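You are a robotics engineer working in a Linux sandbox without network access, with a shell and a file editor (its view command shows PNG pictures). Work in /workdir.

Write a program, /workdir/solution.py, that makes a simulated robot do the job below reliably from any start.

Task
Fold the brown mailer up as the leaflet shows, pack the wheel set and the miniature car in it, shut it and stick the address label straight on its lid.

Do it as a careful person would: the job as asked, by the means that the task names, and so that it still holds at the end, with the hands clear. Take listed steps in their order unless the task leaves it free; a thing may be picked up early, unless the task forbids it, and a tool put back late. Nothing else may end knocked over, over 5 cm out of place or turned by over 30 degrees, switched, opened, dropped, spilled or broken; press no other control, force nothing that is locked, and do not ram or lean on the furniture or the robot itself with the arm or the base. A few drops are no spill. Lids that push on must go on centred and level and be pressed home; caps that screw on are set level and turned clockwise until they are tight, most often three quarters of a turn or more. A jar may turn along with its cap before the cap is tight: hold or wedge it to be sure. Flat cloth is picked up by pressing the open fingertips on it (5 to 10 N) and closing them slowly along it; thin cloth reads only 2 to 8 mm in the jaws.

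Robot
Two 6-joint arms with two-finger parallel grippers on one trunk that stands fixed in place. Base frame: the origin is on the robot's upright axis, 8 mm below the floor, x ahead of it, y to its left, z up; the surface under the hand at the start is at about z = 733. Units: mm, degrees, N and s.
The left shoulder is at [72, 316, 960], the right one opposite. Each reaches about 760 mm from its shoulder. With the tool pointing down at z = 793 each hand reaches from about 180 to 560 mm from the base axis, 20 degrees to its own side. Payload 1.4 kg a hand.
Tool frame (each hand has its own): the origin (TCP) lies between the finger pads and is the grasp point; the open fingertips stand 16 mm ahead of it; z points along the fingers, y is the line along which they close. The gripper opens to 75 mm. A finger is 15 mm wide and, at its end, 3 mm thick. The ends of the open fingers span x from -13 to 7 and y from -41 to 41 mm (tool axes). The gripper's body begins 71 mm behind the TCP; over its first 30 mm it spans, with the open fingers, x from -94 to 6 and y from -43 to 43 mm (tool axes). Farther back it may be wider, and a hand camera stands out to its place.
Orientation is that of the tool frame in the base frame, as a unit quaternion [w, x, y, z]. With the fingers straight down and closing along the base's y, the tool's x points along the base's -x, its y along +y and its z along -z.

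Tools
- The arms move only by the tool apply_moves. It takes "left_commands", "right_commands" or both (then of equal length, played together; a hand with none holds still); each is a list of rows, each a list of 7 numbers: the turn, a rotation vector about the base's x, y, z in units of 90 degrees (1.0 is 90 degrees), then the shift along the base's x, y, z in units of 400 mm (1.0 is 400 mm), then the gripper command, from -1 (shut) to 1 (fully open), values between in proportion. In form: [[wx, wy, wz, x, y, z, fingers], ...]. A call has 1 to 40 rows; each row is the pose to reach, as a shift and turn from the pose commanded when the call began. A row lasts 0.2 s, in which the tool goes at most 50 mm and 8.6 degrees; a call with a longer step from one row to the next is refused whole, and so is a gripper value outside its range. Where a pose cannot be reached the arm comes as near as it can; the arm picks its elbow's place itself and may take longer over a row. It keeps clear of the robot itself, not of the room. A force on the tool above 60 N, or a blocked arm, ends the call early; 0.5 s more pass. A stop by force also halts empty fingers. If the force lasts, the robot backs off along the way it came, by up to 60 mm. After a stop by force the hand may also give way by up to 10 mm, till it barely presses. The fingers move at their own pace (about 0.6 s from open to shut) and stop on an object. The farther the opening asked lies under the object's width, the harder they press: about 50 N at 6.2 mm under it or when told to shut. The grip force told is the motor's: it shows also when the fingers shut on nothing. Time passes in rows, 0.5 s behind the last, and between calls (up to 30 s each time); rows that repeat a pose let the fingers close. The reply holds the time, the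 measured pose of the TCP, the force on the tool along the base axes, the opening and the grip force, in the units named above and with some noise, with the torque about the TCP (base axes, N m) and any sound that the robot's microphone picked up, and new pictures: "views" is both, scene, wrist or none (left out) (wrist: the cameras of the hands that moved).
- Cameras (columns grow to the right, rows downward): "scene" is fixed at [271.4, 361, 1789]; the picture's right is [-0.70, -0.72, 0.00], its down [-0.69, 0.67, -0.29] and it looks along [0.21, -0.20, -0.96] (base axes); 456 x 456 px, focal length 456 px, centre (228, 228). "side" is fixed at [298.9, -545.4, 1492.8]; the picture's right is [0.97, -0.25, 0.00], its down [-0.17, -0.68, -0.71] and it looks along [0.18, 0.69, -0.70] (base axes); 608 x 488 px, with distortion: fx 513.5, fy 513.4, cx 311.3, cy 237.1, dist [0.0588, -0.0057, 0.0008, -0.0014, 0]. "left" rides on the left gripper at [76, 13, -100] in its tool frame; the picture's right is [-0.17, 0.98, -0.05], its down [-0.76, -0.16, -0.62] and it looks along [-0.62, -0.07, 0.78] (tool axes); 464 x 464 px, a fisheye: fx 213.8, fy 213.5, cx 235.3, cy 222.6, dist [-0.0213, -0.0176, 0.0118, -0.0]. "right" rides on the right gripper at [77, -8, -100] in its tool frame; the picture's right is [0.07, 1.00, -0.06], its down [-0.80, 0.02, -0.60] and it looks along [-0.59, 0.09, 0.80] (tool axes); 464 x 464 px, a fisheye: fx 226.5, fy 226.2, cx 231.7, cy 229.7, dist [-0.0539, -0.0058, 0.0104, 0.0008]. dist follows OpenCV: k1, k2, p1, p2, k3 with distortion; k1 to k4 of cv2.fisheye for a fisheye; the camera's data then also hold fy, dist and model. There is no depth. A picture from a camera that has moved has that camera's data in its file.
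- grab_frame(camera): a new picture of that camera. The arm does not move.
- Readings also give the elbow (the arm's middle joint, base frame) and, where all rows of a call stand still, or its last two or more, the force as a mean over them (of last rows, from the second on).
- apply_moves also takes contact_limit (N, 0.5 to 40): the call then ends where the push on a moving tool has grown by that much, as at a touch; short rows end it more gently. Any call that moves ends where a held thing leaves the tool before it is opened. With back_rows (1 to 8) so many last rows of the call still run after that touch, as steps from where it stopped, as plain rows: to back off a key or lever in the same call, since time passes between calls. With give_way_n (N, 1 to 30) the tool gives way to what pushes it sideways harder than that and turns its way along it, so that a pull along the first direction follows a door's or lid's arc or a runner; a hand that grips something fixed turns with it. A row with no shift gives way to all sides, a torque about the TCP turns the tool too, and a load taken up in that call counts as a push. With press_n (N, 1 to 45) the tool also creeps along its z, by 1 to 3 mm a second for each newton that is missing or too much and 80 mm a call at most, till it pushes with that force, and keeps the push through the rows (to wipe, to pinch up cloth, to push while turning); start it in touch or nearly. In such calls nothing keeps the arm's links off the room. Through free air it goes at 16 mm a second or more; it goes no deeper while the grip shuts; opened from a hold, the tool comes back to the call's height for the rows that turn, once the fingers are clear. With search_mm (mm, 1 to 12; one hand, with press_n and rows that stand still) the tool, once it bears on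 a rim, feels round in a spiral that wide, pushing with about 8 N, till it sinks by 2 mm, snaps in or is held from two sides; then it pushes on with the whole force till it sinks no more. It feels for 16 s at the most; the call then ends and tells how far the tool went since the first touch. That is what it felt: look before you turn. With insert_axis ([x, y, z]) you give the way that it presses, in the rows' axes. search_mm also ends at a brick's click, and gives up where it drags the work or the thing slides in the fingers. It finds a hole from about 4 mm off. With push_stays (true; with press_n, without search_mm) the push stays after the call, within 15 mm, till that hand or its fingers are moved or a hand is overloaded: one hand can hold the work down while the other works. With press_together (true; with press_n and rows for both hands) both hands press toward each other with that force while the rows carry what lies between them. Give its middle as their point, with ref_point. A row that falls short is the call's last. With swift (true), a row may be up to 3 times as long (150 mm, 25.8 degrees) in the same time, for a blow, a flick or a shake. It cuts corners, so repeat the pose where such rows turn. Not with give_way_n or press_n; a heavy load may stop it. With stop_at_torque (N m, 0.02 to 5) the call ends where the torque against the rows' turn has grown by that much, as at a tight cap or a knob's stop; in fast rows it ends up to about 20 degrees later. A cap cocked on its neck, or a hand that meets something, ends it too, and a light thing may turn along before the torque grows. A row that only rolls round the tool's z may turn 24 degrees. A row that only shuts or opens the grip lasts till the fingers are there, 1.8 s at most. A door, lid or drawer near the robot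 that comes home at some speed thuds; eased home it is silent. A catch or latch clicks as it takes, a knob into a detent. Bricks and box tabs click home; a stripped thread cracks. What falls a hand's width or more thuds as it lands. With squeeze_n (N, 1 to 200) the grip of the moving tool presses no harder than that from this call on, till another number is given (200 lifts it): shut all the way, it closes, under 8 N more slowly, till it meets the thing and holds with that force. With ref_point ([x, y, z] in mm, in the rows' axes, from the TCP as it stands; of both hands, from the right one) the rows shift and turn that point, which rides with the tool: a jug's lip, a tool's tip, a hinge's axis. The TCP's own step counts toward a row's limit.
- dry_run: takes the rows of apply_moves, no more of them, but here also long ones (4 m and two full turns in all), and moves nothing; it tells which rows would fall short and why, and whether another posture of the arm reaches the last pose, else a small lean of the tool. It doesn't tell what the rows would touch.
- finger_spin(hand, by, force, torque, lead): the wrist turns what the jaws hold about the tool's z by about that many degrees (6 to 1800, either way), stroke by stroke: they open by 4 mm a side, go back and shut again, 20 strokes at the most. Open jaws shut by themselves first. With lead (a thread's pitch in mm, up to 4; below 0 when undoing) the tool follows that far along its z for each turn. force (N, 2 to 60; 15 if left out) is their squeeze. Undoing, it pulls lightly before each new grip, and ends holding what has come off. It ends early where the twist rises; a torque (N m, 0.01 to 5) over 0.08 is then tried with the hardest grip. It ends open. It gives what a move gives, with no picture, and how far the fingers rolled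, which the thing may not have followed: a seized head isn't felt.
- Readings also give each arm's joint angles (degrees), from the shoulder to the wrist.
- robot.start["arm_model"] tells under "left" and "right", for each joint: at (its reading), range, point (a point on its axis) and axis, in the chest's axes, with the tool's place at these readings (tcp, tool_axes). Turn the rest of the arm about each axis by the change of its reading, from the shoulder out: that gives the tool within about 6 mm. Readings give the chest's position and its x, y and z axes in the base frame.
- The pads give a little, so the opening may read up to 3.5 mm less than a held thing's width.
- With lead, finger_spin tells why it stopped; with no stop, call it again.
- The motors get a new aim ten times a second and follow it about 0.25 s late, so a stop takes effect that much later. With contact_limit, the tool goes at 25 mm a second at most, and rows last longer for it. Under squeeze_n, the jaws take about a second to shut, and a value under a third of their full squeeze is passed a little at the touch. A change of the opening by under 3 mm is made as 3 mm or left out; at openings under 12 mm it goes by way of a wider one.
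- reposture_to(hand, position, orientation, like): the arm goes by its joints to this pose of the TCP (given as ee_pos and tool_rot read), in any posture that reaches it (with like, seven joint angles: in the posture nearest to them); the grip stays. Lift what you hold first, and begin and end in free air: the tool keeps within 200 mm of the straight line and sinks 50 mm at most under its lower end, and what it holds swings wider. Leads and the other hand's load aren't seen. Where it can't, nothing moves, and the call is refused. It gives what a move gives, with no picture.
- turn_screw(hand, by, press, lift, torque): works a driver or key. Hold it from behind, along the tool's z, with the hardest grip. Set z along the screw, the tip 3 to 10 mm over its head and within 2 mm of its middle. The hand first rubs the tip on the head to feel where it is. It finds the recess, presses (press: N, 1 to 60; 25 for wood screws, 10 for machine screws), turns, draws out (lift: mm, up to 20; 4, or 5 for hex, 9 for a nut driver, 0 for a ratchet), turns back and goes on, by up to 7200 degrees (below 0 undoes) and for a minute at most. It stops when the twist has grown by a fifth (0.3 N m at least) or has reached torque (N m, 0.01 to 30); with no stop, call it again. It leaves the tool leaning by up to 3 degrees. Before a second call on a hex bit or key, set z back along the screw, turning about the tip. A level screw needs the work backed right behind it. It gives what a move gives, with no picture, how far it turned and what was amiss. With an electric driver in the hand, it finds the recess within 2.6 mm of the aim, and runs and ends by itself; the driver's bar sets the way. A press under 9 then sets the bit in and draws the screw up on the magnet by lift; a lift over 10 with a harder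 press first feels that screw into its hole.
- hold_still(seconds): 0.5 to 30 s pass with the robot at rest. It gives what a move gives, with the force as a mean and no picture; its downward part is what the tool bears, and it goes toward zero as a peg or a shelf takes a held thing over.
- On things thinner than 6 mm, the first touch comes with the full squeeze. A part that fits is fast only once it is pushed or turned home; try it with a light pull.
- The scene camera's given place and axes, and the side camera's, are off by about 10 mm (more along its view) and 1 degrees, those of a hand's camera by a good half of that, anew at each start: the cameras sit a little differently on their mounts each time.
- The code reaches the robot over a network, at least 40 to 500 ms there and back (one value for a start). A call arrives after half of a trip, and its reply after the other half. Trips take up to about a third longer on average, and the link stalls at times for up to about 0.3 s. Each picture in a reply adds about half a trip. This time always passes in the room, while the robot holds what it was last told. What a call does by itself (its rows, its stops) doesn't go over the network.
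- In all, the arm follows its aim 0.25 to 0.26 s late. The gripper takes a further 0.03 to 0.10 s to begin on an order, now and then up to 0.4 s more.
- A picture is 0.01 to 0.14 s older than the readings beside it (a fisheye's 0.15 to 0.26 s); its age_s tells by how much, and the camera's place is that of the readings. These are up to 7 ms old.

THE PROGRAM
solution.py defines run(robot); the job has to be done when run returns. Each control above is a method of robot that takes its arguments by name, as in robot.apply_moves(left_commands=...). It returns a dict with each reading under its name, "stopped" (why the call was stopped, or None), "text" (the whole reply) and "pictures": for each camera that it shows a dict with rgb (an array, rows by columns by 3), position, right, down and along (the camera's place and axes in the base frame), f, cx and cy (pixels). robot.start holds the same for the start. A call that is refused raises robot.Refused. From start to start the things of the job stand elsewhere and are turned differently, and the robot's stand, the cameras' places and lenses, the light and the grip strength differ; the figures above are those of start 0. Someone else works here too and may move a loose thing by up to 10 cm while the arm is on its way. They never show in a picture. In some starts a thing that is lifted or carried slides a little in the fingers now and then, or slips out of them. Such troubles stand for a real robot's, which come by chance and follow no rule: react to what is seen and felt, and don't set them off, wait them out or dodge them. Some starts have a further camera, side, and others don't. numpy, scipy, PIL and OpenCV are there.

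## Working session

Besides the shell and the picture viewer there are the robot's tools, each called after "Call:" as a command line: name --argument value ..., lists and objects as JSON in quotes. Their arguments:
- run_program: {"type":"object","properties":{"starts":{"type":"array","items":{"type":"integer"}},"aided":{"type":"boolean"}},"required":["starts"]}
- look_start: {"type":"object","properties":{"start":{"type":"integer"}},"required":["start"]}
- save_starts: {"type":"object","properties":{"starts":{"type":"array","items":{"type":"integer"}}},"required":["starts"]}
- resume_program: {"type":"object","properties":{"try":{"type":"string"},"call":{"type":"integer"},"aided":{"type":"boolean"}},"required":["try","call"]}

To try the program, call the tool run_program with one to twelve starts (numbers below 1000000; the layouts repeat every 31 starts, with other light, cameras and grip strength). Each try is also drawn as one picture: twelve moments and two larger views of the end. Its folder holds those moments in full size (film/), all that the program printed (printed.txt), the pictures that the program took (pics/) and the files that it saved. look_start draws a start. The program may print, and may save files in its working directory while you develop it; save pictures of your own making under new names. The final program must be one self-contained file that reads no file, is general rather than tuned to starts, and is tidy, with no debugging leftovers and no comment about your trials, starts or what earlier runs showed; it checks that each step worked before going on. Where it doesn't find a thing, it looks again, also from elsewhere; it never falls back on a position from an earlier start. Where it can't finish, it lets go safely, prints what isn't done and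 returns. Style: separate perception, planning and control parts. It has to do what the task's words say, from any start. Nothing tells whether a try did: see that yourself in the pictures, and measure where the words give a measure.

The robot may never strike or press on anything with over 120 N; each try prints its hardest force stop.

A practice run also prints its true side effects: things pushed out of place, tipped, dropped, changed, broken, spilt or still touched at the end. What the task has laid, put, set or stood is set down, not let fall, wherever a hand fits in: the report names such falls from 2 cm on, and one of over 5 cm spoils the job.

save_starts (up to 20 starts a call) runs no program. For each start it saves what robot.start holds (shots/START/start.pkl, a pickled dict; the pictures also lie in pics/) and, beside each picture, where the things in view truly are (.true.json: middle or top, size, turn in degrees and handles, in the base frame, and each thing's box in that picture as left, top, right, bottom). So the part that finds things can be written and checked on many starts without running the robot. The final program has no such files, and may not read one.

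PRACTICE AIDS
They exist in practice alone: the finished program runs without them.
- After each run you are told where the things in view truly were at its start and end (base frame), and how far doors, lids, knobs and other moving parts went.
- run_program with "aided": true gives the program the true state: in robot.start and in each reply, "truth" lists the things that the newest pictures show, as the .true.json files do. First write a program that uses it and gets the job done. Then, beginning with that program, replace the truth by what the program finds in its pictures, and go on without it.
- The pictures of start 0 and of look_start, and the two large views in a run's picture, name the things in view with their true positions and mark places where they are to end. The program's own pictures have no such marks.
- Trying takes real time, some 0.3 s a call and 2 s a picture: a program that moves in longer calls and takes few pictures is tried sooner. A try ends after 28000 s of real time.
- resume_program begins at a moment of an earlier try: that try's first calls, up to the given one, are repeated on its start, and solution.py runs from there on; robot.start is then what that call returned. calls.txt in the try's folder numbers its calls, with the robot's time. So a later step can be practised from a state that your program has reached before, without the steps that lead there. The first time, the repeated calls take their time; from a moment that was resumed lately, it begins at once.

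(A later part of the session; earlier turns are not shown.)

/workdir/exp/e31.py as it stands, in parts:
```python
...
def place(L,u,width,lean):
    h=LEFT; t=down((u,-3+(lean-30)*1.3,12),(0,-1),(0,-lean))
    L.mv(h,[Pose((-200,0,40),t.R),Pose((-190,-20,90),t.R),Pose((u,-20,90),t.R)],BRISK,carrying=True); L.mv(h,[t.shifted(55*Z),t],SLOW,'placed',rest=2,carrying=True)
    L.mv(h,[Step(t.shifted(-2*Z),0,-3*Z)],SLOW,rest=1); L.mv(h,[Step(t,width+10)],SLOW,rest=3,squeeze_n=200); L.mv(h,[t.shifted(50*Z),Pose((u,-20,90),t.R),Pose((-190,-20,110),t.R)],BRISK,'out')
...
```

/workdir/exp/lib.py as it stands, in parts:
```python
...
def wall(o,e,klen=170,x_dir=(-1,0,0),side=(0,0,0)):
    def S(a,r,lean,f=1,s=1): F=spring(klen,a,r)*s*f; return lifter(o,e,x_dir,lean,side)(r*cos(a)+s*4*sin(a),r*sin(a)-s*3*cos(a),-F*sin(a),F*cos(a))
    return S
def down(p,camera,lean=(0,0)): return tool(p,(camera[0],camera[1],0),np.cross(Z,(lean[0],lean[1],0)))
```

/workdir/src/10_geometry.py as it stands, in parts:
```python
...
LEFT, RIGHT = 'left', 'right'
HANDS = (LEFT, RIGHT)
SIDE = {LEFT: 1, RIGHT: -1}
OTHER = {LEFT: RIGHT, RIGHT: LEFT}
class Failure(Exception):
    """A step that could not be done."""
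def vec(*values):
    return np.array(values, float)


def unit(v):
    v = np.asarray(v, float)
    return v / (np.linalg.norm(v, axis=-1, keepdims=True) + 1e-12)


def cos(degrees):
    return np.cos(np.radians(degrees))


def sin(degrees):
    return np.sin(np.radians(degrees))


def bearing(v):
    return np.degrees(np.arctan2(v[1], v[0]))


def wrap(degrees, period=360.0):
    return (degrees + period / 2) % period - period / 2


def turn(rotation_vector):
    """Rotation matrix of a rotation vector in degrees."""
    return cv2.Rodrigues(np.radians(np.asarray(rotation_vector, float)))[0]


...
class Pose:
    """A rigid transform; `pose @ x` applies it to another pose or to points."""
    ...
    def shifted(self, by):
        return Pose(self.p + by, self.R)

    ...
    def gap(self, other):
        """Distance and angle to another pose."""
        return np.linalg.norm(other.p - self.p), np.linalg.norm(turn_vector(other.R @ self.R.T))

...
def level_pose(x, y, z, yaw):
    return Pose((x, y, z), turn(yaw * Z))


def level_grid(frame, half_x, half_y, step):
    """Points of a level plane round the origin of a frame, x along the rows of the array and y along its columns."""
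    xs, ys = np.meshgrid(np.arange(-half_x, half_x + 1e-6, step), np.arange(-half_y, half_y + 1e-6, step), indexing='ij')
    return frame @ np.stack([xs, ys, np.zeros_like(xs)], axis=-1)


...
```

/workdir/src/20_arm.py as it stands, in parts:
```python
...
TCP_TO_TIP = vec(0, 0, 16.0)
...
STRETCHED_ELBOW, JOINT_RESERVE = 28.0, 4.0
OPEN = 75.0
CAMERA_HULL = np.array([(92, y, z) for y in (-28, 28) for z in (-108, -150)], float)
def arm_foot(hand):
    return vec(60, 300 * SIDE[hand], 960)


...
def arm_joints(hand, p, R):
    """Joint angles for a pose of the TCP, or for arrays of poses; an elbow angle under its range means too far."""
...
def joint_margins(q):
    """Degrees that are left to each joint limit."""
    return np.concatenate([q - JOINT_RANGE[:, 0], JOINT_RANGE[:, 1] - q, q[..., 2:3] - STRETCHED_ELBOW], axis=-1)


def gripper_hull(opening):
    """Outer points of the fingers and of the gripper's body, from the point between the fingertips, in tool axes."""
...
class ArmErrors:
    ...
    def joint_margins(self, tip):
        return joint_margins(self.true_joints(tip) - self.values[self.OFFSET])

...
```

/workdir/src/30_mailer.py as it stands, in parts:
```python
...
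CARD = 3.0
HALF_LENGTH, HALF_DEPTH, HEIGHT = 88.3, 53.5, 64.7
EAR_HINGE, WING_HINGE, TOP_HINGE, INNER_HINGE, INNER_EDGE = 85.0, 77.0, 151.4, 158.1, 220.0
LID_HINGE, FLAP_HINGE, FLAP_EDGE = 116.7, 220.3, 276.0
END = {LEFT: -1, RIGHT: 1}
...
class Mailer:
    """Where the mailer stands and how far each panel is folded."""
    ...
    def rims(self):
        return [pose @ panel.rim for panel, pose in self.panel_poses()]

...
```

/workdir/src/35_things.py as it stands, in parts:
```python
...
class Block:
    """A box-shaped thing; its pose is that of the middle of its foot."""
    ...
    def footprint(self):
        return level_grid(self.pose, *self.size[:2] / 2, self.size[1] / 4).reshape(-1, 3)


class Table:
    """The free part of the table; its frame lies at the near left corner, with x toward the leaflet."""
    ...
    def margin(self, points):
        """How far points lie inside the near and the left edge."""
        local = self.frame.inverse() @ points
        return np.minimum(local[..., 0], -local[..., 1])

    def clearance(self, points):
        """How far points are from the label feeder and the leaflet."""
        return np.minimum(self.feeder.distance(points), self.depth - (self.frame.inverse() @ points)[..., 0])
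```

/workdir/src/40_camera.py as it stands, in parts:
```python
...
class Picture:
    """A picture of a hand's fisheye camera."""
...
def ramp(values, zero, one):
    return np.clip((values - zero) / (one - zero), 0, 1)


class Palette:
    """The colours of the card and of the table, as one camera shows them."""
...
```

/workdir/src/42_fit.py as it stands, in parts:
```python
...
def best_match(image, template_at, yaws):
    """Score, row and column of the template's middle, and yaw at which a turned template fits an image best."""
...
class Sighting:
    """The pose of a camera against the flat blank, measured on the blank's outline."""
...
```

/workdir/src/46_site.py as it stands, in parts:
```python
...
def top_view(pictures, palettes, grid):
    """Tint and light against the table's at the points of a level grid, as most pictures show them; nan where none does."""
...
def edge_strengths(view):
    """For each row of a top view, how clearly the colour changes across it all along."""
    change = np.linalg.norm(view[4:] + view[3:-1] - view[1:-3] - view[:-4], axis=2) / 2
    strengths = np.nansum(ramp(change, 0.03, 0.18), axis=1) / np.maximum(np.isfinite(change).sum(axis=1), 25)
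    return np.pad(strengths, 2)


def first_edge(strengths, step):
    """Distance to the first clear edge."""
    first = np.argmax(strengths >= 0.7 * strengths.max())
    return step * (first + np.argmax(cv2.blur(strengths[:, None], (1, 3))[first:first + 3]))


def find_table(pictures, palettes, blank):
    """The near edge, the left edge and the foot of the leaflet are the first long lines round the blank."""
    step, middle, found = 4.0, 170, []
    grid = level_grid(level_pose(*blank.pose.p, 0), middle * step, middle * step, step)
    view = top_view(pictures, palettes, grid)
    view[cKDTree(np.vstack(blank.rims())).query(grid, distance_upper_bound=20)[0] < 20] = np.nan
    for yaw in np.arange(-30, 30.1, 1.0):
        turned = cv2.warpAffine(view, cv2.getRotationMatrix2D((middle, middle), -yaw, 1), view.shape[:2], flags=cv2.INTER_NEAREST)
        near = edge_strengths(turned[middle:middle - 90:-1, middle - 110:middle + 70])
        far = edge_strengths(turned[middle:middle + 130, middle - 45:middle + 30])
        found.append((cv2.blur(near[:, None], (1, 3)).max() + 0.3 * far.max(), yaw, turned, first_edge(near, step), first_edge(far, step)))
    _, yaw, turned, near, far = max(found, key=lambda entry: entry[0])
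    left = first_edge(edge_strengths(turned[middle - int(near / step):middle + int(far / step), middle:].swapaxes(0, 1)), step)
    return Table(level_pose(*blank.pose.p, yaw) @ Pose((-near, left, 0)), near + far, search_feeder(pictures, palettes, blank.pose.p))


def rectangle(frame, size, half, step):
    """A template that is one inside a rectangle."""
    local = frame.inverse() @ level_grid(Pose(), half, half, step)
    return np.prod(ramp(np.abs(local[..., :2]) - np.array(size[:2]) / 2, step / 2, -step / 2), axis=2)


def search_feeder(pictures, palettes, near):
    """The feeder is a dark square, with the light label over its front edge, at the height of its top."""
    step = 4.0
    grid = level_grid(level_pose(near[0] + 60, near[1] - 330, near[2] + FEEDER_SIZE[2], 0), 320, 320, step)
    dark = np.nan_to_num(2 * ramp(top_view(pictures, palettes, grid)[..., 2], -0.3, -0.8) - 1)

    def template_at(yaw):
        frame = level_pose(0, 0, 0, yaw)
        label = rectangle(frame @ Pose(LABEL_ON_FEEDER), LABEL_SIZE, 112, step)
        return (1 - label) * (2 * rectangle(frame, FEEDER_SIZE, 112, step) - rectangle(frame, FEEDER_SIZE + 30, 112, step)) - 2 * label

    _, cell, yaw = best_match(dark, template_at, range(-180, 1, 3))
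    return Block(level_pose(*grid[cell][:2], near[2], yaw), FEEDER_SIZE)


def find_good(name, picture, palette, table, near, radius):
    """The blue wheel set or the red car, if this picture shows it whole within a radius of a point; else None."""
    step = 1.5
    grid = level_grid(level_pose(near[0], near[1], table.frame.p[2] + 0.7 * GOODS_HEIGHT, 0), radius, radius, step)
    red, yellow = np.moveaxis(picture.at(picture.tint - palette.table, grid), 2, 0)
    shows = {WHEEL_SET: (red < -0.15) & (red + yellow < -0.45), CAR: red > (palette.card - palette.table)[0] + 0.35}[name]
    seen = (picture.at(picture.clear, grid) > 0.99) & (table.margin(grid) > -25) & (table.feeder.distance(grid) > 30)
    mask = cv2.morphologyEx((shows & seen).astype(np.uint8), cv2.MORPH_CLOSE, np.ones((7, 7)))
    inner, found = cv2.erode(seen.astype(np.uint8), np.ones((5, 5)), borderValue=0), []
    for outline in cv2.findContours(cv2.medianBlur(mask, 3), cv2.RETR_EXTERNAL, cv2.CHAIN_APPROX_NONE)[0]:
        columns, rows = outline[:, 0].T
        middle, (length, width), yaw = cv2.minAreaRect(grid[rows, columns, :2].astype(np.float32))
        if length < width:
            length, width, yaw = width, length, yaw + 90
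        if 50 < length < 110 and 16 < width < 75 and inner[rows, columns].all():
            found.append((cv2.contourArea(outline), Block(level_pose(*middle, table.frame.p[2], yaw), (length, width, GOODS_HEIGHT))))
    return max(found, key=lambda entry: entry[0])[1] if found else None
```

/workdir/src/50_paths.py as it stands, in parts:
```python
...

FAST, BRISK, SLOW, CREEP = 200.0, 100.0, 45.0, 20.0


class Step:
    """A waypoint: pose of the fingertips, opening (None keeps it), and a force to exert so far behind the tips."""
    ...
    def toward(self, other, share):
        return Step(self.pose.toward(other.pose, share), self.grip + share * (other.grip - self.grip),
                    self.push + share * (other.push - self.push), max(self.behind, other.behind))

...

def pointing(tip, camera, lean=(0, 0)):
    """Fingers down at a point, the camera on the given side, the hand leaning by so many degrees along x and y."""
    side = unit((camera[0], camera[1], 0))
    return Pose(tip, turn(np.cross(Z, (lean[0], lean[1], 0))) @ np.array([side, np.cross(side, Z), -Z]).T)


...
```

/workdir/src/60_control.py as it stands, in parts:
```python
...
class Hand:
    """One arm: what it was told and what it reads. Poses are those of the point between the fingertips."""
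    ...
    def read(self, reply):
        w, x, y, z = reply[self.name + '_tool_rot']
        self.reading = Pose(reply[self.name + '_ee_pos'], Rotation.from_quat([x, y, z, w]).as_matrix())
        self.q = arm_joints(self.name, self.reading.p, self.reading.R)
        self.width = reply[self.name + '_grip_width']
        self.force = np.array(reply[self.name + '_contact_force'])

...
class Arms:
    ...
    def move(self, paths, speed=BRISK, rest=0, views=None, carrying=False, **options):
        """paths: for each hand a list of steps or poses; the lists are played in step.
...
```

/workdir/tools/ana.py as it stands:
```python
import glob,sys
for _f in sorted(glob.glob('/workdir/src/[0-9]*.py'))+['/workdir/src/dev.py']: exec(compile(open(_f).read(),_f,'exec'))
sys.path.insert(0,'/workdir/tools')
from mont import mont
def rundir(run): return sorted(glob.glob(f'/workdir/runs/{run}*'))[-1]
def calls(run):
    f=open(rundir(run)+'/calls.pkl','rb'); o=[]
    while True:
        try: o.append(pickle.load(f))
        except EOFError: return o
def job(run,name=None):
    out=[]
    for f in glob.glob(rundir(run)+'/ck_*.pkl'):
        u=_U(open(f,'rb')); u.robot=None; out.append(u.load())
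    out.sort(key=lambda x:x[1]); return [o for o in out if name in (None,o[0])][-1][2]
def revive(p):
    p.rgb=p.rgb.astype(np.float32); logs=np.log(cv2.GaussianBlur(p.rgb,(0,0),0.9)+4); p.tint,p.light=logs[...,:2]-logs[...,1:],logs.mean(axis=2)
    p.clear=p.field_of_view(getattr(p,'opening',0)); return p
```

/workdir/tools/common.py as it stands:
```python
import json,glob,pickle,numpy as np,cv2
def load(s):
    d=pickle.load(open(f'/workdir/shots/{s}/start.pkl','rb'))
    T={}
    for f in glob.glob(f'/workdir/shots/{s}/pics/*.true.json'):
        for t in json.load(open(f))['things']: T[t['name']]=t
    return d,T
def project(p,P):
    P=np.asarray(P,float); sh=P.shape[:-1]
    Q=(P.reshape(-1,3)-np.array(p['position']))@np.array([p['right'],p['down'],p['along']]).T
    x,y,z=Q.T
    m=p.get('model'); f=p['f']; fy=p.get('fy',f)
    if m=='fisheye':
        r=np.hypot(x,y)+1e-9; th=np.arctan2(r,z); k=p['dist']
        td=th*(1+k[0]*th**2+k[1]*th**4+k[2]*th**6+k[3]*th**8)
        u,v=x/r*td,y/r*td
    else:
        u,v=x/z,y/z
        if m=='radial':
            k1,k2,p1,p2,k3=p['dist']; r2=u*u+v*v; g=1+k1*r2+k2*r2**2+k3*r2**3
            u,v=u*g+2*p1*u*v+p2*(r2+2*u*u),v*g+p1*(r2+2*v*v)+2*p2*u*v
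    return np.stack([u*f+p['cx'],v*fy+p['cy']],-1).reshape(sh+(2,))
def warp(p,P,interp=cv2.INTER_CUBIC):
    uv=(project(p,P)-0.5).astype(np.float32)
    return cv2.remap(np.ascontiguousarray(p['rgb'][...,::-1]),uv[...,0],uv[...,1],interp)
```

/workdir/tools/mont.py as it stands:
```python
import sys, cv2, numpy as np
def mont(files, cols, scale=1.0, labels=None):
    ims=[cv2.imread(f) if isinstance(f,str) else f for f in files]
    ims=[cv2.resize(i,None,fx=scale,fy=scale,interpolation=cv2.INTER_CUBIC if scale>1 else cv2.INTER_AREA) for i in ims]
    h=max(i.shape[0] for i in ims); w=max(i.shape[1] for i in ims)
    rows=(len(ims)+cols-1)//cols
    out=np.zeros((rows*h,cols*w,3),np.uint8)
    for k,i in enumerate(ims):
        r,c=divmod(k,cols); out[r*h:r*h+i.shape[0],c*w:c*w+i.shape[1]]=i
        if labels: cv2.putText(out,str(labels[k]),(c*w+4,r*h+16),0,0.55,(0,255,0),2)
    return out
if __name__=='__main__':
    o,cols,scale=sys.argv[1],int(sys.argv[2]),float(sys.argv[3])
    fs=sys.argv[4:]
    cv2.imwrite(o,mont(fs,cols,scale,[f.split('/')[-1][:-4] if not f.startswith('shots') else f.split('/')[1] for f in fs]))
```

View /workdir/v/a.png

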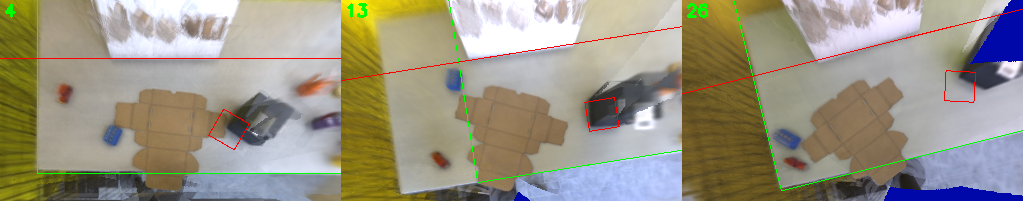

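```bash
cd /workdir && python3 - <<'E'
s=open('src/46_site.py').read()
s=s.replace("np.maximum(np.isfinite(change).sum(axis=1), 25)","np.maximum(np.isfinite(change).sum(axis=1), 0.7 * view.shape[1])")
s=s.replace('''def find_table(pictures, palettes, blank):''','''def find_table(pictures, palettes, blank, feeder):''')
s=s.replace('''    left = first_edge(edge_strengths(turned[middle - int(near / step):middle + int(far / step), middle:].swapaxes(0, 1)), step)
    return Table(level_pose(*blank.pose.p, yaw) @ Pose((-near, left, 0)), near + far, search_feeder(pictures, palettes, blank.pose.p))''','''    left = first_edge(edge_strengths(turned[middle - int(near / step):middle + int(far / step), middle:].swapaxes(0, 1)), step)
    return Table(level_pose(*blank.pose.p, yaw) @ Pose((-near, left, 0)), near + far, feeder)''')
a=s.index('def search_feeder'); b=s.index('def find_good')
s=s[:a]+'''def search_feeder(pictures, palettes, near, radius):
    """The feeder, a dark square with the light label over its front edge, and how well that shape fits (1 at best)."""
    step = 4.0
    grid = level_grid(level_pose(near[0], near[1], near[2] + FEEDER_SIZE[2], 0), radius, radius, step)
    view = top_view(pictures, palettes, grid)
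    brown = ramp(view[..., :2].sum(axis=2), 0.1, 0.3) * ramp(view[..., 2], -0.1, -0.3)
    dark = np.nan_to_num((2 * ramp(view[..., 2], -0.3, -0.8) - 1) * (1 - brown))

    def template_at(yaw):
        frame = level_pose(0, 0, 0, yaw)
        label = rectangle(frame @ Pose(LABEL_ON_FEEDER), LABEL_SIZE, 112, step)
        return (1 - label) * (2 * rectangle(frame, FEEDER_SIZE, 112, step) - rectangle(frame, FEEDER_SIZE + 20, 112, step)) - 2 * label

    score, cell, yaw = best_match(dark, template_at, range(-165, -14, 3))
    return Block(level_pose(*grid[cell][:2], near[2], yaw), FEEDER_SIZE), score / np.abs(template_at(yaw)).sum()


'''+s[b:]
open('src/46_site.py','w').write(s)
E
cat > src/52_folds.py <<'E'


# =====================================================================================================
# Planning: the folds, as moves in the mailer's frame
#
# The long walls are folded with the lid toward the left arm, all the rest with the lid away from the robot.
# A crease keeps about two thirds of a bend that is held for some seconds, so each panel is taken far past its place.
# =====================================================================================================

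CROSSWISE, FACING = 0.0, -90.0
NEAR_END, NEAR_SIDE = (-1, 0), (0, -1)
DWELL = 25


def spring(stiffness, angle, radius):
    """Force with which a panel pushes back, that far from its crease."""
    return stiffness * np.radians(np.clip(angle, 0, 0.42 * max(angle, 0) + 7)) / radius


def beside_long_wall(hand):
    return Move(hand, [Step(pointing((-30, 250 * SIDE[hand], 170), NEAR_END, (-10, 20 * SIDE[hand])), 0)], FAST)


def beside_end(hand, distance=230):
    return Move(hand, [Step(pointing((distance * END[hand], -40, 150), NEAR_SIDE, (15 * END[hand], -15)), 0)], FAST)


def hold_down(hand, spot, camera, lean, force, grip=0, height=40):
    tip = pointing((*spot, 0), camera, lean)
    tip.p[2] = CARD / 2 + np.abs(tip.R[2, :2]) @ (7, grip / 2 + 2.4)
    return [Move(hand, [Step(tip.shifted(height * Z), grip)], FAST), Move(hand, [tip.shifted(8 * Z)], BRISK),
            Move(hand, [tip, Step(tip, grip, -force * Z)], rest=1)]


def prise(hand, panel):
    """One finger holds the card down just inside a crease; the other takes the panel by its edge and rolls it up."""
    end = END[hand]
    crease, outward, width, camera, lean = {
        'flap': (FLAP_HINGE * Y, Y, FLAP_EDGE - FLAP_HINGE, NEAR_END, (-10, 0)),
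        'front': (vec(-30, -HALF_DEPTH, 0), -Y, 63.1, NEAR_END, (-15, 0)),
        'top': (end * TOP_HINGE * X, end * X, INNER_EDGE - TOP_HINGE, NEAR_SIDE, (0, -22))}[panel]
    span, wide = min(width + 6.4, OPEN), min(width + 14, OPEN)

    def at(roll, grip, down=0.0, inward=0.0, out=0.0, up=0.0):
        rolled = turn(np.cross(outward, Z) * (roll - 2.3))
        axes = rolled @ pointing(Z, camera, lean).R
        tip = crease + (out - 6.4) * outward + (CARD / 2 + up + 7 * abs(axes[2, 0])) * Z + rolled @ outward * span / 2
        return Step(Pose(tip, axes), grip, -inward * outward - down * Z)

    return [Move(hand, [at(-4, span, out=7, up=90)], FAST), Move(hand, [at(-4, span, out=7, up=20)], BRISK),
            Move(hand, [at(-4, span, out=7, up=5), at(-4, span, 2, out=7, up=5)], rest=1),
            Move(hand, [at(-4, span, 1.5, 3 if panel == 'top' else 1.5, up=5)], CREEP, rest=1),
            Move(hand, [at(0, span, 3, 2), at(2, span, 30, 3)], rest=1),
            Move(hand, [at(roll, 0, 30) for roll in np.linspace(3, 44, 6)], snap=True, squeeze_n=9),
            Move(hand, [at(roll, 0, 30) for roll in (34, 24, 15)]),
            Move(hand, [at(15, wide, 10), at(15, wide, 5, out=3)], rest=2, snap=True, squeeze_n=FULL_SQUEEZE),
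            Move(hand, [at(15, wide, out=3, up=5), at(15, wide, out=10, up=15), at(5, wide, out=10, up=90)], BRISK)]


def on_long_wall(outward, u, angle, radius, lean, push=1.0):
    """Shut fingers against the outside of the front or back wall."""
    along, inward = vec(0, outward * cos(angle), sin(angle)), vec(0, -outward * sin(angle), cos(angle))
    tip = vec(u, outward * HALF_DEPTH, 0) + radius * along - inward * (0, 4, 3)
    return Step(pointing(tip, NEAR_END, (0, outward * lean)), 0, push * spring(170, angle, radius) * inward)


def overfold(hand, u, sweep, effort):
    outward = SIDE[hand]
    lean = sweep[-1][2]
    pressed = Step(on_long_wall(outward, u, 151, 47, lean - 5).pose, 0, effort * vec(0, -7 * outward, -16))
    back = [on_long_wall(outward, u, angle, 47, np.interp(angle, [60, 145], [55, lean]), 0) for angle in (145, 130, 110, 90, 60)]
    return [Move(hand, [on_long_wall(outward, u, *place) for place in sweep]), Move(hand, [pressed], rest=DWELL), Move(hand, back)]


def take_flap():
    def under(angle, grip, lean, radius=42):
        finger = vec(-30, FLAP_HINGE + radius * cos(angle), radius * sin(angle))
        return Step(pointing(finger + vec(0, -cos(lean), sin(lean)) * max(grip - CARD, 0) / 2, NEAR_END, (0, lean)), grip)

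    outside = under(5, 22, 45, 70)
    return [Move(LEFT, [Step(outside.pose.shifted(40 * Z), 22)], FAST),
            Move(LEFT, [outside, under(7, 22, 45), under(25, 22, 48), under(38, 22, 52)]), Move(LEFT, [under(38, 0, 52)], rest=2)]


def swing_lid():
    """Raises the back wall by the flap, with lid and wall drawn taut, so that only the wall's own crease bends."""
    def at(angle, taut=1.0):
        along, lean = vec(0, cos(angle), sin(angle)), np.interp(angle, [0, 40, 130], [52, 50, 10]) if taut else 10
        tip = vec(-30, HALF_DEPTH, 0) + 166 * along + 42 * vec(0, sin(lean), cos(lean))
        return Step(pointing(tip, NEAR_END, (0, lean)), 0, taut * (6 * along + spring(170, angle, 120) * np.cross(X, along)))

    last = at(80, 0).pose
    return [Move(LEFT, [at(angle) for angle in range(0, 141, 10)], BRISK, rest=DWELL),
            Move(LEFT, [at(angle, 0) for angle in range(130, 79, -10)], BRISK), Move(LEFT, [Step(last, 50)], rest=2),
            Move(LEFT, [last.shifted(60 * Z), last.shifted((0, 130, 50))], BRISK)]


def set_back_wall(effort):
    sweep = ((60, 47, 55, 0), (75, 45, 52, 0), (90, 45, 42, 0.4), (110, 45, 35, 0.8), (130, 45, 30), (140, 45, 25))
    return [Move(LEFT, [on_long_wall(1, -20, 40, 130, 45, 0), on_long_wall(1, -20, 45, 75, 55, 0)], FAST),
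            *overfold(LEFT, -20, sweep, effort), beside_long_wall(LEFT)]


def hold_behind_front_wall():
    over = [pointing((-50, v, w), NEAR_END, (-10, 0)) for v, w in ((130, 270), (-15, 265), (-15, 100))]
    return [Move(LEFT, over, FAST), *hold_down(LEFT, (-50, 18), NEAR_END, (-10, 0), 25, height=50)]


def set_front_wall(effort):
    outside = [pointing((45, -HALF_DEPTH - out, w), NEAR_END, (0, -45)) for out, w in ((78, 40), (73, 4), (58, 4))]
    sweep = ((20, 54, 55), (35, 50, 60), (50, 47, 55), (70, 45, 45), (90, 45, 40), (110, 45, 40), (125, 45, 40), (140, 45, 40))
    return [Move(RIGHT, [Step(outside[0], 0)], FAST), Move(RIGHT, outside[1:]), *overfold(RIGHT, 45, sweep, effort),
            beside_long_wall(RIGHT)]


def grip_front_wall(hand, u=45, w=42, lean=25, force=10):
    end = END[hand]
    tip = pointing((end * u, -HALF_DEPTH, w), (end, 0), (end * lean, 2))
    return [Move(hand, [Step(Pose((end * (u + 5), -56, 90), tip.R), 40)], FAST), Move(hand, [tip], BRISK),
            Move(hand, [Step(tip, 0)], rest=3, squeeze_n=FULL_SQUEEZE), Move(hand, [Step(tip, 0, -force * Z)])]


def grip_end_wall(hand):
    tip = pointing((85 * END[hand], -5, 35), NEAR_SIDE, (0, -25))
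    return [Move(hand, [Step(tip.shifted((0, -15, 55)), 36)], FAST), Move(hand, [tip], BRISK),
            Move(hand, [Step(tip, 0)], rest=3, squeeze_n=25), Move(hand, [Step(tip, 0, -12 * Z)])]


def fold_ear(hand, wall):
    end, outward = END[hand], {'front': -1, 'back': 1}[wall]
    leans = {'front': ((15, 15, 15, 15), (-30, -17, -10, 5)), 'back': ((30, 25, 20, 10), (5, -12, -20, -30))}[wall]

    def at(angle, radius=38, push=1.0, up=0.0):
        behind = vec(end * sin(angle), outward * cos(angle), 0)
        tip = vec(end * (EAR_HINGE + radius * cos(angle)), outward * (55 - radius * sin(angle)), 16 + up)
        lean = [np.interp(angle, [0, 60, 90, 150], values) for values in leans] * vec(end, 1)
        return Step(pointing(tip + behind * (CARD / 2 + np.abs(behind) @ (7, 2.4, 0)), (-end, -0.27), lean), 0,
                    -push * spring(57, angle, radius) * behind)

    return [Move(hand, [at(0, 100, up=70), at(-50, 70, up=60)], FAST), Move(hand, [at(-50, 50)], BRISK),
            Move(hand, [at(angle) for angle in range(-45, 91, 15)]), Move(hand, [at(angle) for angle in range(105, 166, 15)], rest=DWELL),
            Move(hand, [at(angle, push=0) for angle in range(150, 89, -15)]), Move(hand, [at(90, push=0, up=65)], BRISK)]


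def draw_walls_in(hand):
    """Folding the ears has eased the long walls outward; the fingers draw them back by the tops of the ears."""
    def at(angle, force=0.0, up=0.0):
        v, w = HALF_DEPTH + 64.5 * cos(angle + 35.5), 64.5 * sin(angle + 35.5) + 5 + up
        return Step(pointing((64 * END[hand], 0, w), (-END[hand], 0), (44 * END[hand], 0)), min(OPEN, 2 * v - 2), -force * Z)

    return [Move(hand, [Step(pointing((130 * END[hand], -20, 110), (-END[hand], 0), (35 * END[hand], 0)), 60), at(79, up=25)], FAST),
            Move(hand, [at(79), at(79, 8)], rest=2), Move(hand, [at(84, 8), at(88, 8)], CREEP, rest=3),
            Move(hand, [at(92, 8), at(96, 8)], CREEP, rest=3), Move(hand, [at(96), at(96, up=45)])]


def on_end_wall(hand, out, w, lean, span=0.0, push=(0, 0), tilt=1.0):
    """One finger so far outside an end of the floor and so high, the other one a span farther out."""
    end = END[hand]
    leaning = turn(end * lean * Y)
    axes = leaning @ pointing(Z, NEAR_SIDE, (0, -20 - 27 * tilt)).R
    tip = vec(end * (HALF_LENGTH + out), 38 * tilt - 8, w) + leaning @ (end * span / 2, 0, 0)
    return Step(Pose(tip, axes), span, (end * push[0], 0, push[1]))


def astride_end_wall(hand, lean=0.0, span=9.7, force=0.0, grip=0.0, behind=0.0):
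    step = on_end_wall(hand, 2 - span * cos(lean), 20 + span * sin(lean), lean, span)
    return Step(step.pose, grip, -force * Z, behind)


def roll_end_wall(hand):
    """Raises the outer wall, leads the inner wall over the ears and squeezes both flat."""
    def between(inner, outer, push):
        across = vec(*outer) - inner
        return on_end_wall(hand, *inner, -bearing(across), min(OPEN, np.hypot(*across)), push)

    under = [on_end_wall(hand, *place, tilt=0) for place in ((145, 45, 30), (140, 4, 30), (124, 4, 30), (114, 12, 38), (106, 24, 50))]
    up = [on_end_wall(hand, out, w, lean, 0, (-w / 150, out / 150), tilt)
          for out, w, lean, tilt in ((98, 42, 62, 0.1), (80, 68, 70, 0.4), (50, 90, 68, 0.8), (12, 103, 60, 1))]
    over = []
    for angle in range(15, 106, 15):
        out, w, radius = (np.interp(angle, [0, 90, 135], values) for values in ((4, 2, -2), (68, 66, 68), (40, 36, 39)))
        outer = np.interp(angle, [15, 45, 135], [25, 8, 4]), np.interp(angle, [15, 90, 135], [50, 30, 15])
        over.append(between((out - radius * sin(angle), w + radius * cos(angle)), outer, (-2 * cos(angle), -2 * sin(angle))))
    over += [between((-34, 48), (3, 20), (1, -2)), between((-28, 38), (3, 18), (2, -3))]
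    flat = [astride_end_wall(hand, lean, 9.7 + 48 * sin(lean), 3) for lean in (37, 30, 22, 15, 7, 0)]
    return [Move(hand, under[:1], FAST), Move(hand, under[1:]), Move(hand, up), Move(hand, over),
            Move(hand, flat, rest=2, snap=True, squeeze_n=20), Move(hand, flat[-1:], rest=5, squeeze_n=FULL_SQUEEZE)]


def press_end_wall(hand, force):
    """The palm presses on top of the wall, the fingers only guiding it, so that its tabs enter the floor."""
    light, hard = (astride_end_wall(hand, force=value, behind=74) for value in (12, force))
    firm = light.toward(hard, 0.7)
    return [Move(hand, [light], rest=2, squeeze_n=6), Move(hand, [firm] * 5 + [hard] * 10 + [light], rest=2)]


def leave_end_wall(hand):
    wide = astride_end_wall(hand, span=40, grip=40)
    free = [pointing((u * END[hand], v, w), NEAR_SIDE, (0, -25)) for u, v, w in ((80, -10, 40), (85, -25, 95))]
    return [Move(hand, [astride_end_wall(hand), wide], rest=2, squeeze_n=FULL_SQUEEZE), Move(hand, free, BRISK)]


def flap_hinge(lid):
    return vec(0, HALF_DEPTH, HEIGHT) + (FLAP_HINGE - LID_HINGE) * vec(0, -sin(lid), cos(lid))


def on_flap(turned, lid, grip=0.0, out=0.0):
    """The left hand, from the end of the box, on the flap that is turned forward from upright."""
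    return Step(Pose(flap_hinge(lid), turn(turned * X)) @ pointing((-35 - out, 0, 32 + 0.7 * out), X, (-55, 0)), grip)


def take_upright_flap(lid, flap):
    return [Move(LEFT, [on_flap(lid + flap, lid, 50, out=100)], FAST), Move(LEFT, [on_flap(lid + flap, lid, 50)], BRISK),
            Move(LEFT, [on_flap(lid + flap, lid)], rest=3)]


def crease_flap(start):
    return [Move(LEFT, [on_flap(turned, -0.58 * turned) for turned in np.linspace(start, 86, 9)], BRISK, rest=DWELL),
            Move(LEFT, [on_flap(80, lid) for lid in (-35, -20, -5, 8)], BRISK), Move(LEFT, [on_flap(78, -2), on_flap(78, -2, 50)], rest=2),
            Move(LEFT, [on_flap(78, -2, 50, out=110)], BRISK), Move(LEFT, [on_flap(5, 0, OPEN, out=130)], FAST)]


def crease_wing(hand):
    """One finger sweeps the wing round to the lid while the other backs the lid."""
    end = END[hand]

    def at(angle, push=1.0, out=0.0, radius=41):
        u, v = WING_HINGE + radius * cos(angle) + 4 * sin(angle) + out, HALF_DEPTH - radius * sin(angle) + 4 * cos(angle)
        span = OPEN if angle < 90 else min(OPEN, np.interp(angle, [90, 110], [75, 56]) - v)
        force = push * spring(110, angle, radius)
        return Step(pointing((end * u, v + span / 2, 123 + 0.6 * out), (-end, 0), (55 * end, 0)), span,
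                    (-end * force * sin(angle), -force * max(cos(angle), 0), 0))

    return [Move(hand, [at(-20, out=60)], FAST), Move(hand, [at(-20)], BRISK), Move(hand, [at(angle) for angle in range(0, 91, 15)]),
            Move(hand, [at(angle) for angle in (*range(100, 161, 10), 165)], rest=DWELL),
            Move(hand, [at(angle, 0) for angle in range(150, 89, -15)]), Move(hand, [at(90, 0, out=90)], BRISK)]


def shut_lid():
    """Astride the flap's crease the left hand bends the flap in behind the front wall; then it presses the lid down."""
    upright = pointing(Z, X, (-10, 0)).R

    def on_lid(lid):
        normal = vec(0, cos(lid), sin(lid))
        return flap_hinge(lid) + 45 * vec(0, sin(lid), -cos(lid)) + CARD / 2 * normal - 15 * X, normal

    def astride(lid, flap, force=2.0, wide=False, up=0.0):
        (behind, normal), along = on_lid(lid), vec(0, -sin(lid + flap), cos(lid + flap))
        on_the_flap = flap_hinge(lid) + (44 if wide else 40) * along - CARD / 2 * np.cross(X, along) - 15 * X
        leaning = turn(max(-12, bearing((behind - on_the_flap)[1:])) * X)
        span = OPEN if wide else min(OPEN, (behind - on_the_flap) @ normal / (leaning[:, 1] @ normal))
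        return Step(Pose(on_the_flap + leaning[:, 1] * span / 2 + up * Z, leaning @ upright), span, -force * Y)

    def pressing(lid, lean, force):
        (point, normal), leaning = on_lid(lid), turn(lean * X)
        return Step(Pose(point - leaning[:, 1] * OPEN / 2, leaning @ upright), OPEN, -force * normal)

    tuck = ((8, 95), (16, 103), (26, 110), (38, 113), (50, 113), (58, 113), (66, 112), (72, 110))
    return [Move(LEFT, [Step(pointing((-170, -20, 230), X, (-30, 0)), OPEN), astride(0, 75, 0, True, 25)], FAST),
            Move(LEFT, [astride(3, 85, 1, True)]), *[Move(LEFT, [astride(*angles)], rest=1) for angles in tuck],
            Move(LEFT, [pressing(73, 25, 2)], rest=2), Move(LEFT, [pressing(79, 20, 3), pressing(85, 15, 4), pressing(90, 10, 6)], CREEP, rest=3),
            Move(LEFT, [pressing(90, 10, 20)], rest=DWELL), Move(LEFT, [pressing(90, 10, 0), pressing(70, 10, 0)])]
E
python3 - <<'E'
s=open('/workdir/src/50_paths.py').read()
s=s.replace('''FAST, BRISK, SLOW, CREEP = 200.0, 100.0, 45.0, 20.0
''','''FAST, BRISK, SLOW, CREEP = 200.0, 100.0, 45.0, 20.0
FULL_SQUEEZE = 200
''')
s=s.replace('''def pointing(''','''class Move:
    """Steps or poses for one hand in one go, then `rest` rows at rest; with `snap` the new opening is asked for at once."""

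    def __init__(self, hand, steps, speed=SLOW, rest=0, snap=False, **options):
        self.hand, self.steps = hand, [step if isinstance(step, Step) else Step(step) for step in steps]
        self.options = dict(options, speed=speed, rest=rest, snap=snap)


def pointing(''')
open('/workdir/src/50_paths.py','w').write(s)
E
```

```text
(no output)
```

```bash
cd /workdir && cat > src/54_goods.py <<'E'


# =====================================================================================================
# Planning: the goods and the label
# =====================================================================================================

PACKING_LEAN, GRASP_HEIGHT = 30.0, 7.0
PACKING_PLACES = {WHEEL_SET: 24.0, CAR: -34.0}


class Grasp:
    """The left fingers across a good, leaning along it toward the camera's side."""

    def __init__(self, good, yaw, lean, roll=0.0):
        self.lean, self.opening = lean, min(OPEN, good.size[1] + 28)
        tip = pointing((-3, 0, GRASP_HEIGHT + abs(sin(roll)) * self.opening / 3), X, (lean, 0))
        self.hold = Pose(tip.p, turn(roll * X) @ tip.R)
        self.pose = level_pose(*good.pose.p, yaw) @ self.hold


def plan_grasp(arm, good, others, leans):
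    """The squarest grasp that the arm reaches with room for the fingers, or None."""
    options = [(abs(lean - PACKING_LEAN) + abs(skew) + 2 * abs(roll), good.pose.yaw + flip + skew, lean, roll)
               for lean in leans for flip in (0, 180) for skew in (0, -8, 8, -16, 16) for roll in (0, -5, 5, -10, 10)]
    for _, *angles in sorted(options):
        grasp = Grasp(good, *angles)
        if min(arm.joint_margins(grasp.pose.shifted(w * Z)).min() for w in (0, 50)) > JOINT_RESERVE:
            for grasp.opening in (grasp.opening, good.size[1] + 14):
                if all(other.distance(grasp.pose @ gripper_hull(grasp.opening)).min() > 2 for other in others):
                    return grasp
    return None


def take_good(grasp):
    return [Move(LEFT, [Step(grasp.pose.shifted(60 * Z), grasp.opening)], FAST), Move(LEFT, [grasp.pose], BRISK, rest=1),
            Move(LEFT, [Step(grasp.pose, 0)], rest=5, squeeze_n=20)]


def set_good_down(pose, width):
    return [Move(LEFT, [pose.shifted(2 * Z)], rest=1, carrying=True), Move(LEFT, [Step(pose, 0, -3 * Z)], rest=1),
            Move(LEFT, [Step(pose.shifted(2 * Z), min(OPEN, width + 12))], rest=3, snap=True, squeeze_n=FULL_SQUEEZE),
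            Move(LEFT, [pose.shifted(50 * Z), pose.shifted(85 * Z)], BRISK)]


def packing_pose(name, grasp):
    return level_pose(PACKING_PLACES[name], 1.3 * (grasp.lean - PACKING_LEAN) - 4, CARD, -90) @ grasp.hold


def rake(good):
    """Draws a good that lies too far off for a grasp toward the left shoulder."""
    homeward = unit((arm_foot(LEFT) - good.pose.p) * (1, 1, 0))
    behind = np.max((good.pose.p - good.footprint()) @ homeward)
    tip = pointing(good.pose.p - (behind + 24) * homeward + 6 * Z, np.cross(homeward, Z), 50 * homeward)
    return [Move(LEFT, [Step(tip.shifted(45 * Z), 0)], FAST), Move(LEFT, [tip, tip.shifted(110 * homeward)]),
            Move(LEFT, [tip.shifted(100 * homeward + 60 * Z)], BRISK)]


def laying(v, w, lean, grip=0.0):
    return Step(pointing((0, v, HEIGHT + w), X, (0, -lean)), grip)


def on_label(u, v, w, force=0.0):
    return Step(pointing((u, v, HEIGHT + w), NEAR_SIDE, (-25, 0)), 0, -force * Z)
E
cat > src/56_stations.py <<'E'


# =====================================================================================================
# Planning: where on the table each part of the work is done, and how the flat blank gets there
# =====================================================================================================

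FLAT_OUTLINE = np.vstack(Mailer(Pose()).rims())
BALANCE_POINT = vec(0, 55, 0)


class Workload:
    """What a series of moves asks of the mailer's place: reach, free room, and table under it."""

    def __init__(self, moves, shapes, usual):
        self.usual, self.tcps = usual, {}
        for hand in HANDS:
            tcps = [step.pose @ Pose(-TCP_TO_TIP) for move in moves if move.hand == hand and move.options['speed'] < FAST
                    for step in move.steps]
            self.tcps[hand] = np.array([tcp.p for tcp in tcps]), np.array([tcp.R for tcp in tcps])
        steps = [step for move in moves for step in move.steps]
        hull = np.vstack([step.pose @ np.vstack([gripper_hull(step.grip or 0), CAMERA_HULL]) for step in steps]
                         + [rim for angles in shapes for rim in Mailer(Pose(), angles).rims()])
        self.hull = 10 * np.unique(np.round(hull / 10), axis=0)
        self.feet = np.array([step.pose @ (0, side * (step.grip or 0) / 2, 0) for step in steps for side in (-1, 1)
                              if step.pose.p[2] < 10 and step.push[2] < -1] + [(u, v, 0) for u in (-70, 70) for v in (-50, 50)])

    def cost(self, pose, table):
        short = np.concatenate([np.maximum(7 - joint_margins(arm_joints(hand, pose @ p, pose.R @ R)).min(axis=1), 0)
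                                for hand, (p, R) in self.tcps.items()])
        distance, angle = self.usual.gap(Pose(pose.p * (1, 1, 0), pose.R))
        return (0.3 * short.max() + 3 * short.mean() + max(20 - table.clearance(pose @ self.hull).min(), 0)
                + max(15 - table.margin(pose @ self.feet).min(), 0) + (distance / 80) ** 2 + (angle / 12) ** 2)


def workloads():
    walls_up = {'front': 90, 'back': 90}
    rolled = {hand: {hand + ' ' + panel: 90 for panel in ('front ear', 'back ear', 'outer', 'top', 'inner')} for hand in HANDS}

    def end_wall(hand):
        return prise(hand, 'top') + fold_ear(hand, 'back') + fold_ear(hand, 'front') + roll_end_wall(hand)

    walls = (prise(LEFT, 'flap') + prise(RIGHT, 'front') + HOLD_FOR_LID + take_flap() + swing_lid() + set_back_wall(1)
             + hold_behind_front_wall() + set_front_wall(1) + GRIP_FOR_TURNING)
    packing = [packing_pose(name, Grasp(Block(Pose(), (75, 50, 20)), 0, PACKING_LEAN)) for name in PACKING_PLACES]
    finish = ([Move(LEFT, packing), Move(RIGHT, [laying(-21, 44, 58), laying(-55, 12, 62)]), Move(LEFT, [on_label(0, 27, 0)])]
              + take_upright_flap(0, 10) + crease_flap(10) + shut_lid()
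              + [move for hand in HANDS for move in grip_front_wall(hand) + crease_wing(hand)])
    return {'long walls': Workload(walls, [{}], level_pose(400, 0, 0, CROSSWISE)),
            LEFT: Workload(GRIP_FOR_TURNING + HOLD_FOR_EARS + HOLD_FOR_ROLLING + end_wall(LEFT) + draw_walls_in(LEFT), [walls_up],
                           level_pose(420, 0, 0, FACING)),
            RIGHT: Workload(grip_end_wall(LEFT) + end_wall(RIGHT), [{**walls_up, **rolled[LEFT]}], level_pose(420, 20, 0, FACING)),
            'finish': Workload(finish, [{**walls_up, **rolled[LEFT], **rolled[RIGHT]}], level_pose(420, 20, 0, FACING))}


def plan_stations(loads, table):
    """A pose of the mailer for each workload; the last three share one unless a shift pays."""
    places = [(x, y, skew) for x in range(380, 561, 20) for y in range(-100, 261, 20) for skew in (-20, -10, 0, 10, 20)]
    poses = {name: [level_pose(x, y, table.frame.p[2], load.usual.yaw + skew) for x, y, skew in places] for name, load in loads.items()}
    costs = {name: np.array([load.cost(pose, table) for pose in poses[name]]) for name, load in loads.items()}
    groupings = ([(LEFT, RIGHT, 'finish')], [(LEFT, RIGHT), ('finish',)], [(LEFT,), (RIGHT, 'finish')], [(LEFT,), (RIGHT,), ('finish',)])
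    best = min(groupings, key=lambda groups: sum(3 + sum(costs[name] for name in group).min() for group in groups))
    return {name: poses[name][np.argmin(sum(costs[member] for member in group))] for group in [('long walls',)] + best for name in group}


class Cage:
    """Two facing nooks of the flat blank; with a fingertip in each, it has to follow the hands."""

    def __init__(self, left, right):
        self.nooks = {LEFT: left, RIGHT: right}

    def step(self, hand, blank, w, inside=True, down=0.0, squeeze=0.0):
        tip = blank @ (*self.nooks[hand][0 if inside else 1], w)
        homeward = (arm_foot(hand) - tip)[:2]
        lean = np.interp(np.linalg.norm(homeward), [470, 560, 640], [0, 14, 32])
        across = blank.R @ unit((*np.subtract(self.nooks[OTHER[hand]][0], self.nooks[hand][0]), 0))
        return Step(pointing(tip, homeward, lean * unit(homeward)), 0, squeeze * across - down * Z)

    def fits(self, blank, table):
        tips = {hand: self.step(hand, blank, 0, inside=False).pose for hand in HANDS}
        left, right = (np.linspace(arm_foot(hand), tips[hand] @ (-70, 0, -90), 12)[:, :2] for hand in HANDS)
        return np.linalg.norm(left[:, None] - right, axis=2).min() > 165 and all(
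            table.margin(tip.p) > 15 and table.clearance(tip @ gripper_hull(0)).min() > 10
            and joint_margins(arm_joints(hand, tip @ -TCP_TO_TIP, tip.R)).min() > 0 for hand, tip in tips.items())

    def span(self, route, table):
        """For how many poses of a route it can be kept up."""
        return next((count for count, pose in enumerate(route) if not self.fits(pose, table)), len(route))


def cages():
    ear_and_wall, ear_and_wing, wing_and_flap = (np.array(nook, float) for nook in (
        [(141, 60), (153, 71)], [(102, 121), (126, 127)], [(80, 219), (91, 229)]))
    pairs = [(nook * (end, 1), ear_and_wall * (-end, -1)) for nook in (ear_and_wing, ear_and_wall, wing_and_flap) for end in (-1, 1)]
    return [Cage(*pair[::order]) for pair in pairs for order in (1, -1)]


def plan_strokes(start, goal, table):
    """Cages, each with a stretch of poses, that slide the flat blank to its goal past the feeder and without tipping it."""
    def route(corners):
        legs = [np.linspace(a, b, 2 + int(np.linalg.norm((b - a) * (1, 1, 3)) / 20))[1:] for a, b in zip(corners, corners[1:])]
        return [level_pose(x, y, start.p[2], yaw) for x, y, yaw in np.vstack(corners[:1] + legs)]

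    def room(poses):
        return vec(table.clearance(np.vstack([pose @ FLAT_OUTLINE[::2] for pose in poses])).min(),
                   table.margin(np.array([pose @ BALANCE_POINT for pose in poses])).min())

    first, short_turn, options = vec(*start.p[:2], start.yaw), wrap(goal.yaw - start.yaw), []
    wanted = np.minimum((20, 60), room([start, goal]))
    for whole_turn in [short_turn] + [short_turn - 360 * np.sign(short_turn)] * int(abs(short_turn) > 110):
        last = vec(*goal.p[:2], start.yaw + whole_turn)
        for offset in level_grid(Pose(), 120, 160, 40).reshape(-1, 3):
            for shares in ((0,), (-0.5,), (0.5,), (-0.5, 0.5)):
                poses = route([first] + [(first + last) / 2 + offset + share * whole_turn * Z for share in shares] + [last])
                options.append((np.maximum(wanted - room(poses), 0).sum() + 0.2 * len(poses), poses))
    plans, all_cages = [], cages()
    for cost, poses in sorted(options, key=lambda option: option[0])[:60]:
        strokes = []
        while len(poses) > 1:
            count, cage = max(((cage.span(poses, table), cage) for cage in all_cages), key=lambda option: option[0])
            if count < min(4, len(poses)):
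                break
            strokes.append((cage, poses[:count]))
            poses = poses[count - 1:]
        if len(poses) == 1:
            plans.append((cost + len(strokes), strokes))
        if len(plans) == 6:
            break
    if not plans:
        raise Failure('there is no room to turn the flat mailer')
    return min(plans, key=lambda plan: plan[0])[1]


def plan_parking(good, others, swept, table):
    """The nearest free place for a good, with its length toward the left shoulder."""
    spots = level_grid(level_pose(450, 300, table.frame.p[2], 0), 250, 450, 20).reshape(-1, 3)
    reach = np.linalg.norm((spots - arm_foot(LEFT))[:, :2], axis=1)
    room = np.min([swept.query(spots[:, :2])[0] - 65, table.margin(spots) - 55, table.clearance(spots) - 70, 610 - reach, reach - 240]
                  + [other.distance(spots) - 80 for other in others], axis=0)
    spot = spots[np.argmax(np.minimum(room, 15) - 0.03 * np.linalg.norm(spots - good.pose.p, axis=1))]
    return level_pose(*spot, bearing(arm_foot(LEFT) - spot))
E
cat >> src/52_folds.py <<'E'


HOLD_FOR_LID = hold_down(RIGHT, (10, -20), NEAR_END, (0, -52), 35)
HOLD_FOR_BACK_WALL = hold_down(RIGHT, (-10, -46), NEAR_END, (0, -54), 25, height=12)
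HOLD_FOR_EARS = hold_down(RIGHT, (150, -15), NEAR_SIDE, (0, -22), 28, grip=40, height=80)
HOLD_FOR_ROLLING = hold_down(RIGHT, (45, -15), NEAR_SIDE, (20, -24), 20, height=80)
GRIP_FOR_TURNING = grip_front_wall(LEFT, u=30, w=32, lean=14, force=1)
E
cat > tools/layouts.py <<'E'
# table edges of the saved shots, from the hands' start pictures
exec(open('/workdir/tools/ana.py').read())
from common import load
out={}; ims=[]
for s in range(40):
    d,T=load(s); m=T['brown mailer']; z=m['foot_top_z'][0]; b=Mailer(level_pose(*m['centre'][:2],z,m['yaw'])); P=[]; pal={}
    for h in HANDS:
        p=Picture(d['pictures'][h],Hand(h,d)); pal[h]=Palette(p,b); S=Sighting(p,pal[h],b)
        if S.good: p.pose=b.pose@S.camera
        if S.good or h==RIGHT: P.append(p)
    l=T['address label']; f=level_pose(*l['centre'][:2],z,l['yaw'])@Pose((0,43,0))
    tb=find_table(P,pal,b,Block(f,FEEDER_SIZE))
    out[s]=dict(b=(*b.pose.p,b.pose.yaw),t=(*tb.frame.p,tb.frame.yaw),depth=tb.depth,f=(*f.p,f.yaw),goods={n:((*T[n]['centre'][:2],z,T[n]['yaw']),T[n]['size']) for n in (WHEEL_SET,CAR)})
    c=b.pose.p; G=level_grid(level_pose(c[0]+60,c[1]+100,c[2],0),340,560,7.); v=np.nan_to_num(top_view(P,pal,G),nan=-3)
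    g=v[...,2]-(v[...,0]-v[...,1])/3; im=np.clip(170*np.exp(np.dstack([g-v[...,1],g,g+v[...,0]])),0,255).astype(np.uint8)
    im[(np.abs(tb.margin(G))<3.5)]=(0,255,0); im[np.abs(tb.clearance(G))<3.5]=(0,0,255); ims.append(im[::-1,::-1].copy())
pickle.dump(out,open('/workdir/layouts.pkl','wb')); cv2.imwrite('/workdir/v/a.png',mont(ims,8,1,list(range(40))))
E
python3 tools/layouts.py 2>&1 | tail -5
```

```text
(no output)
```

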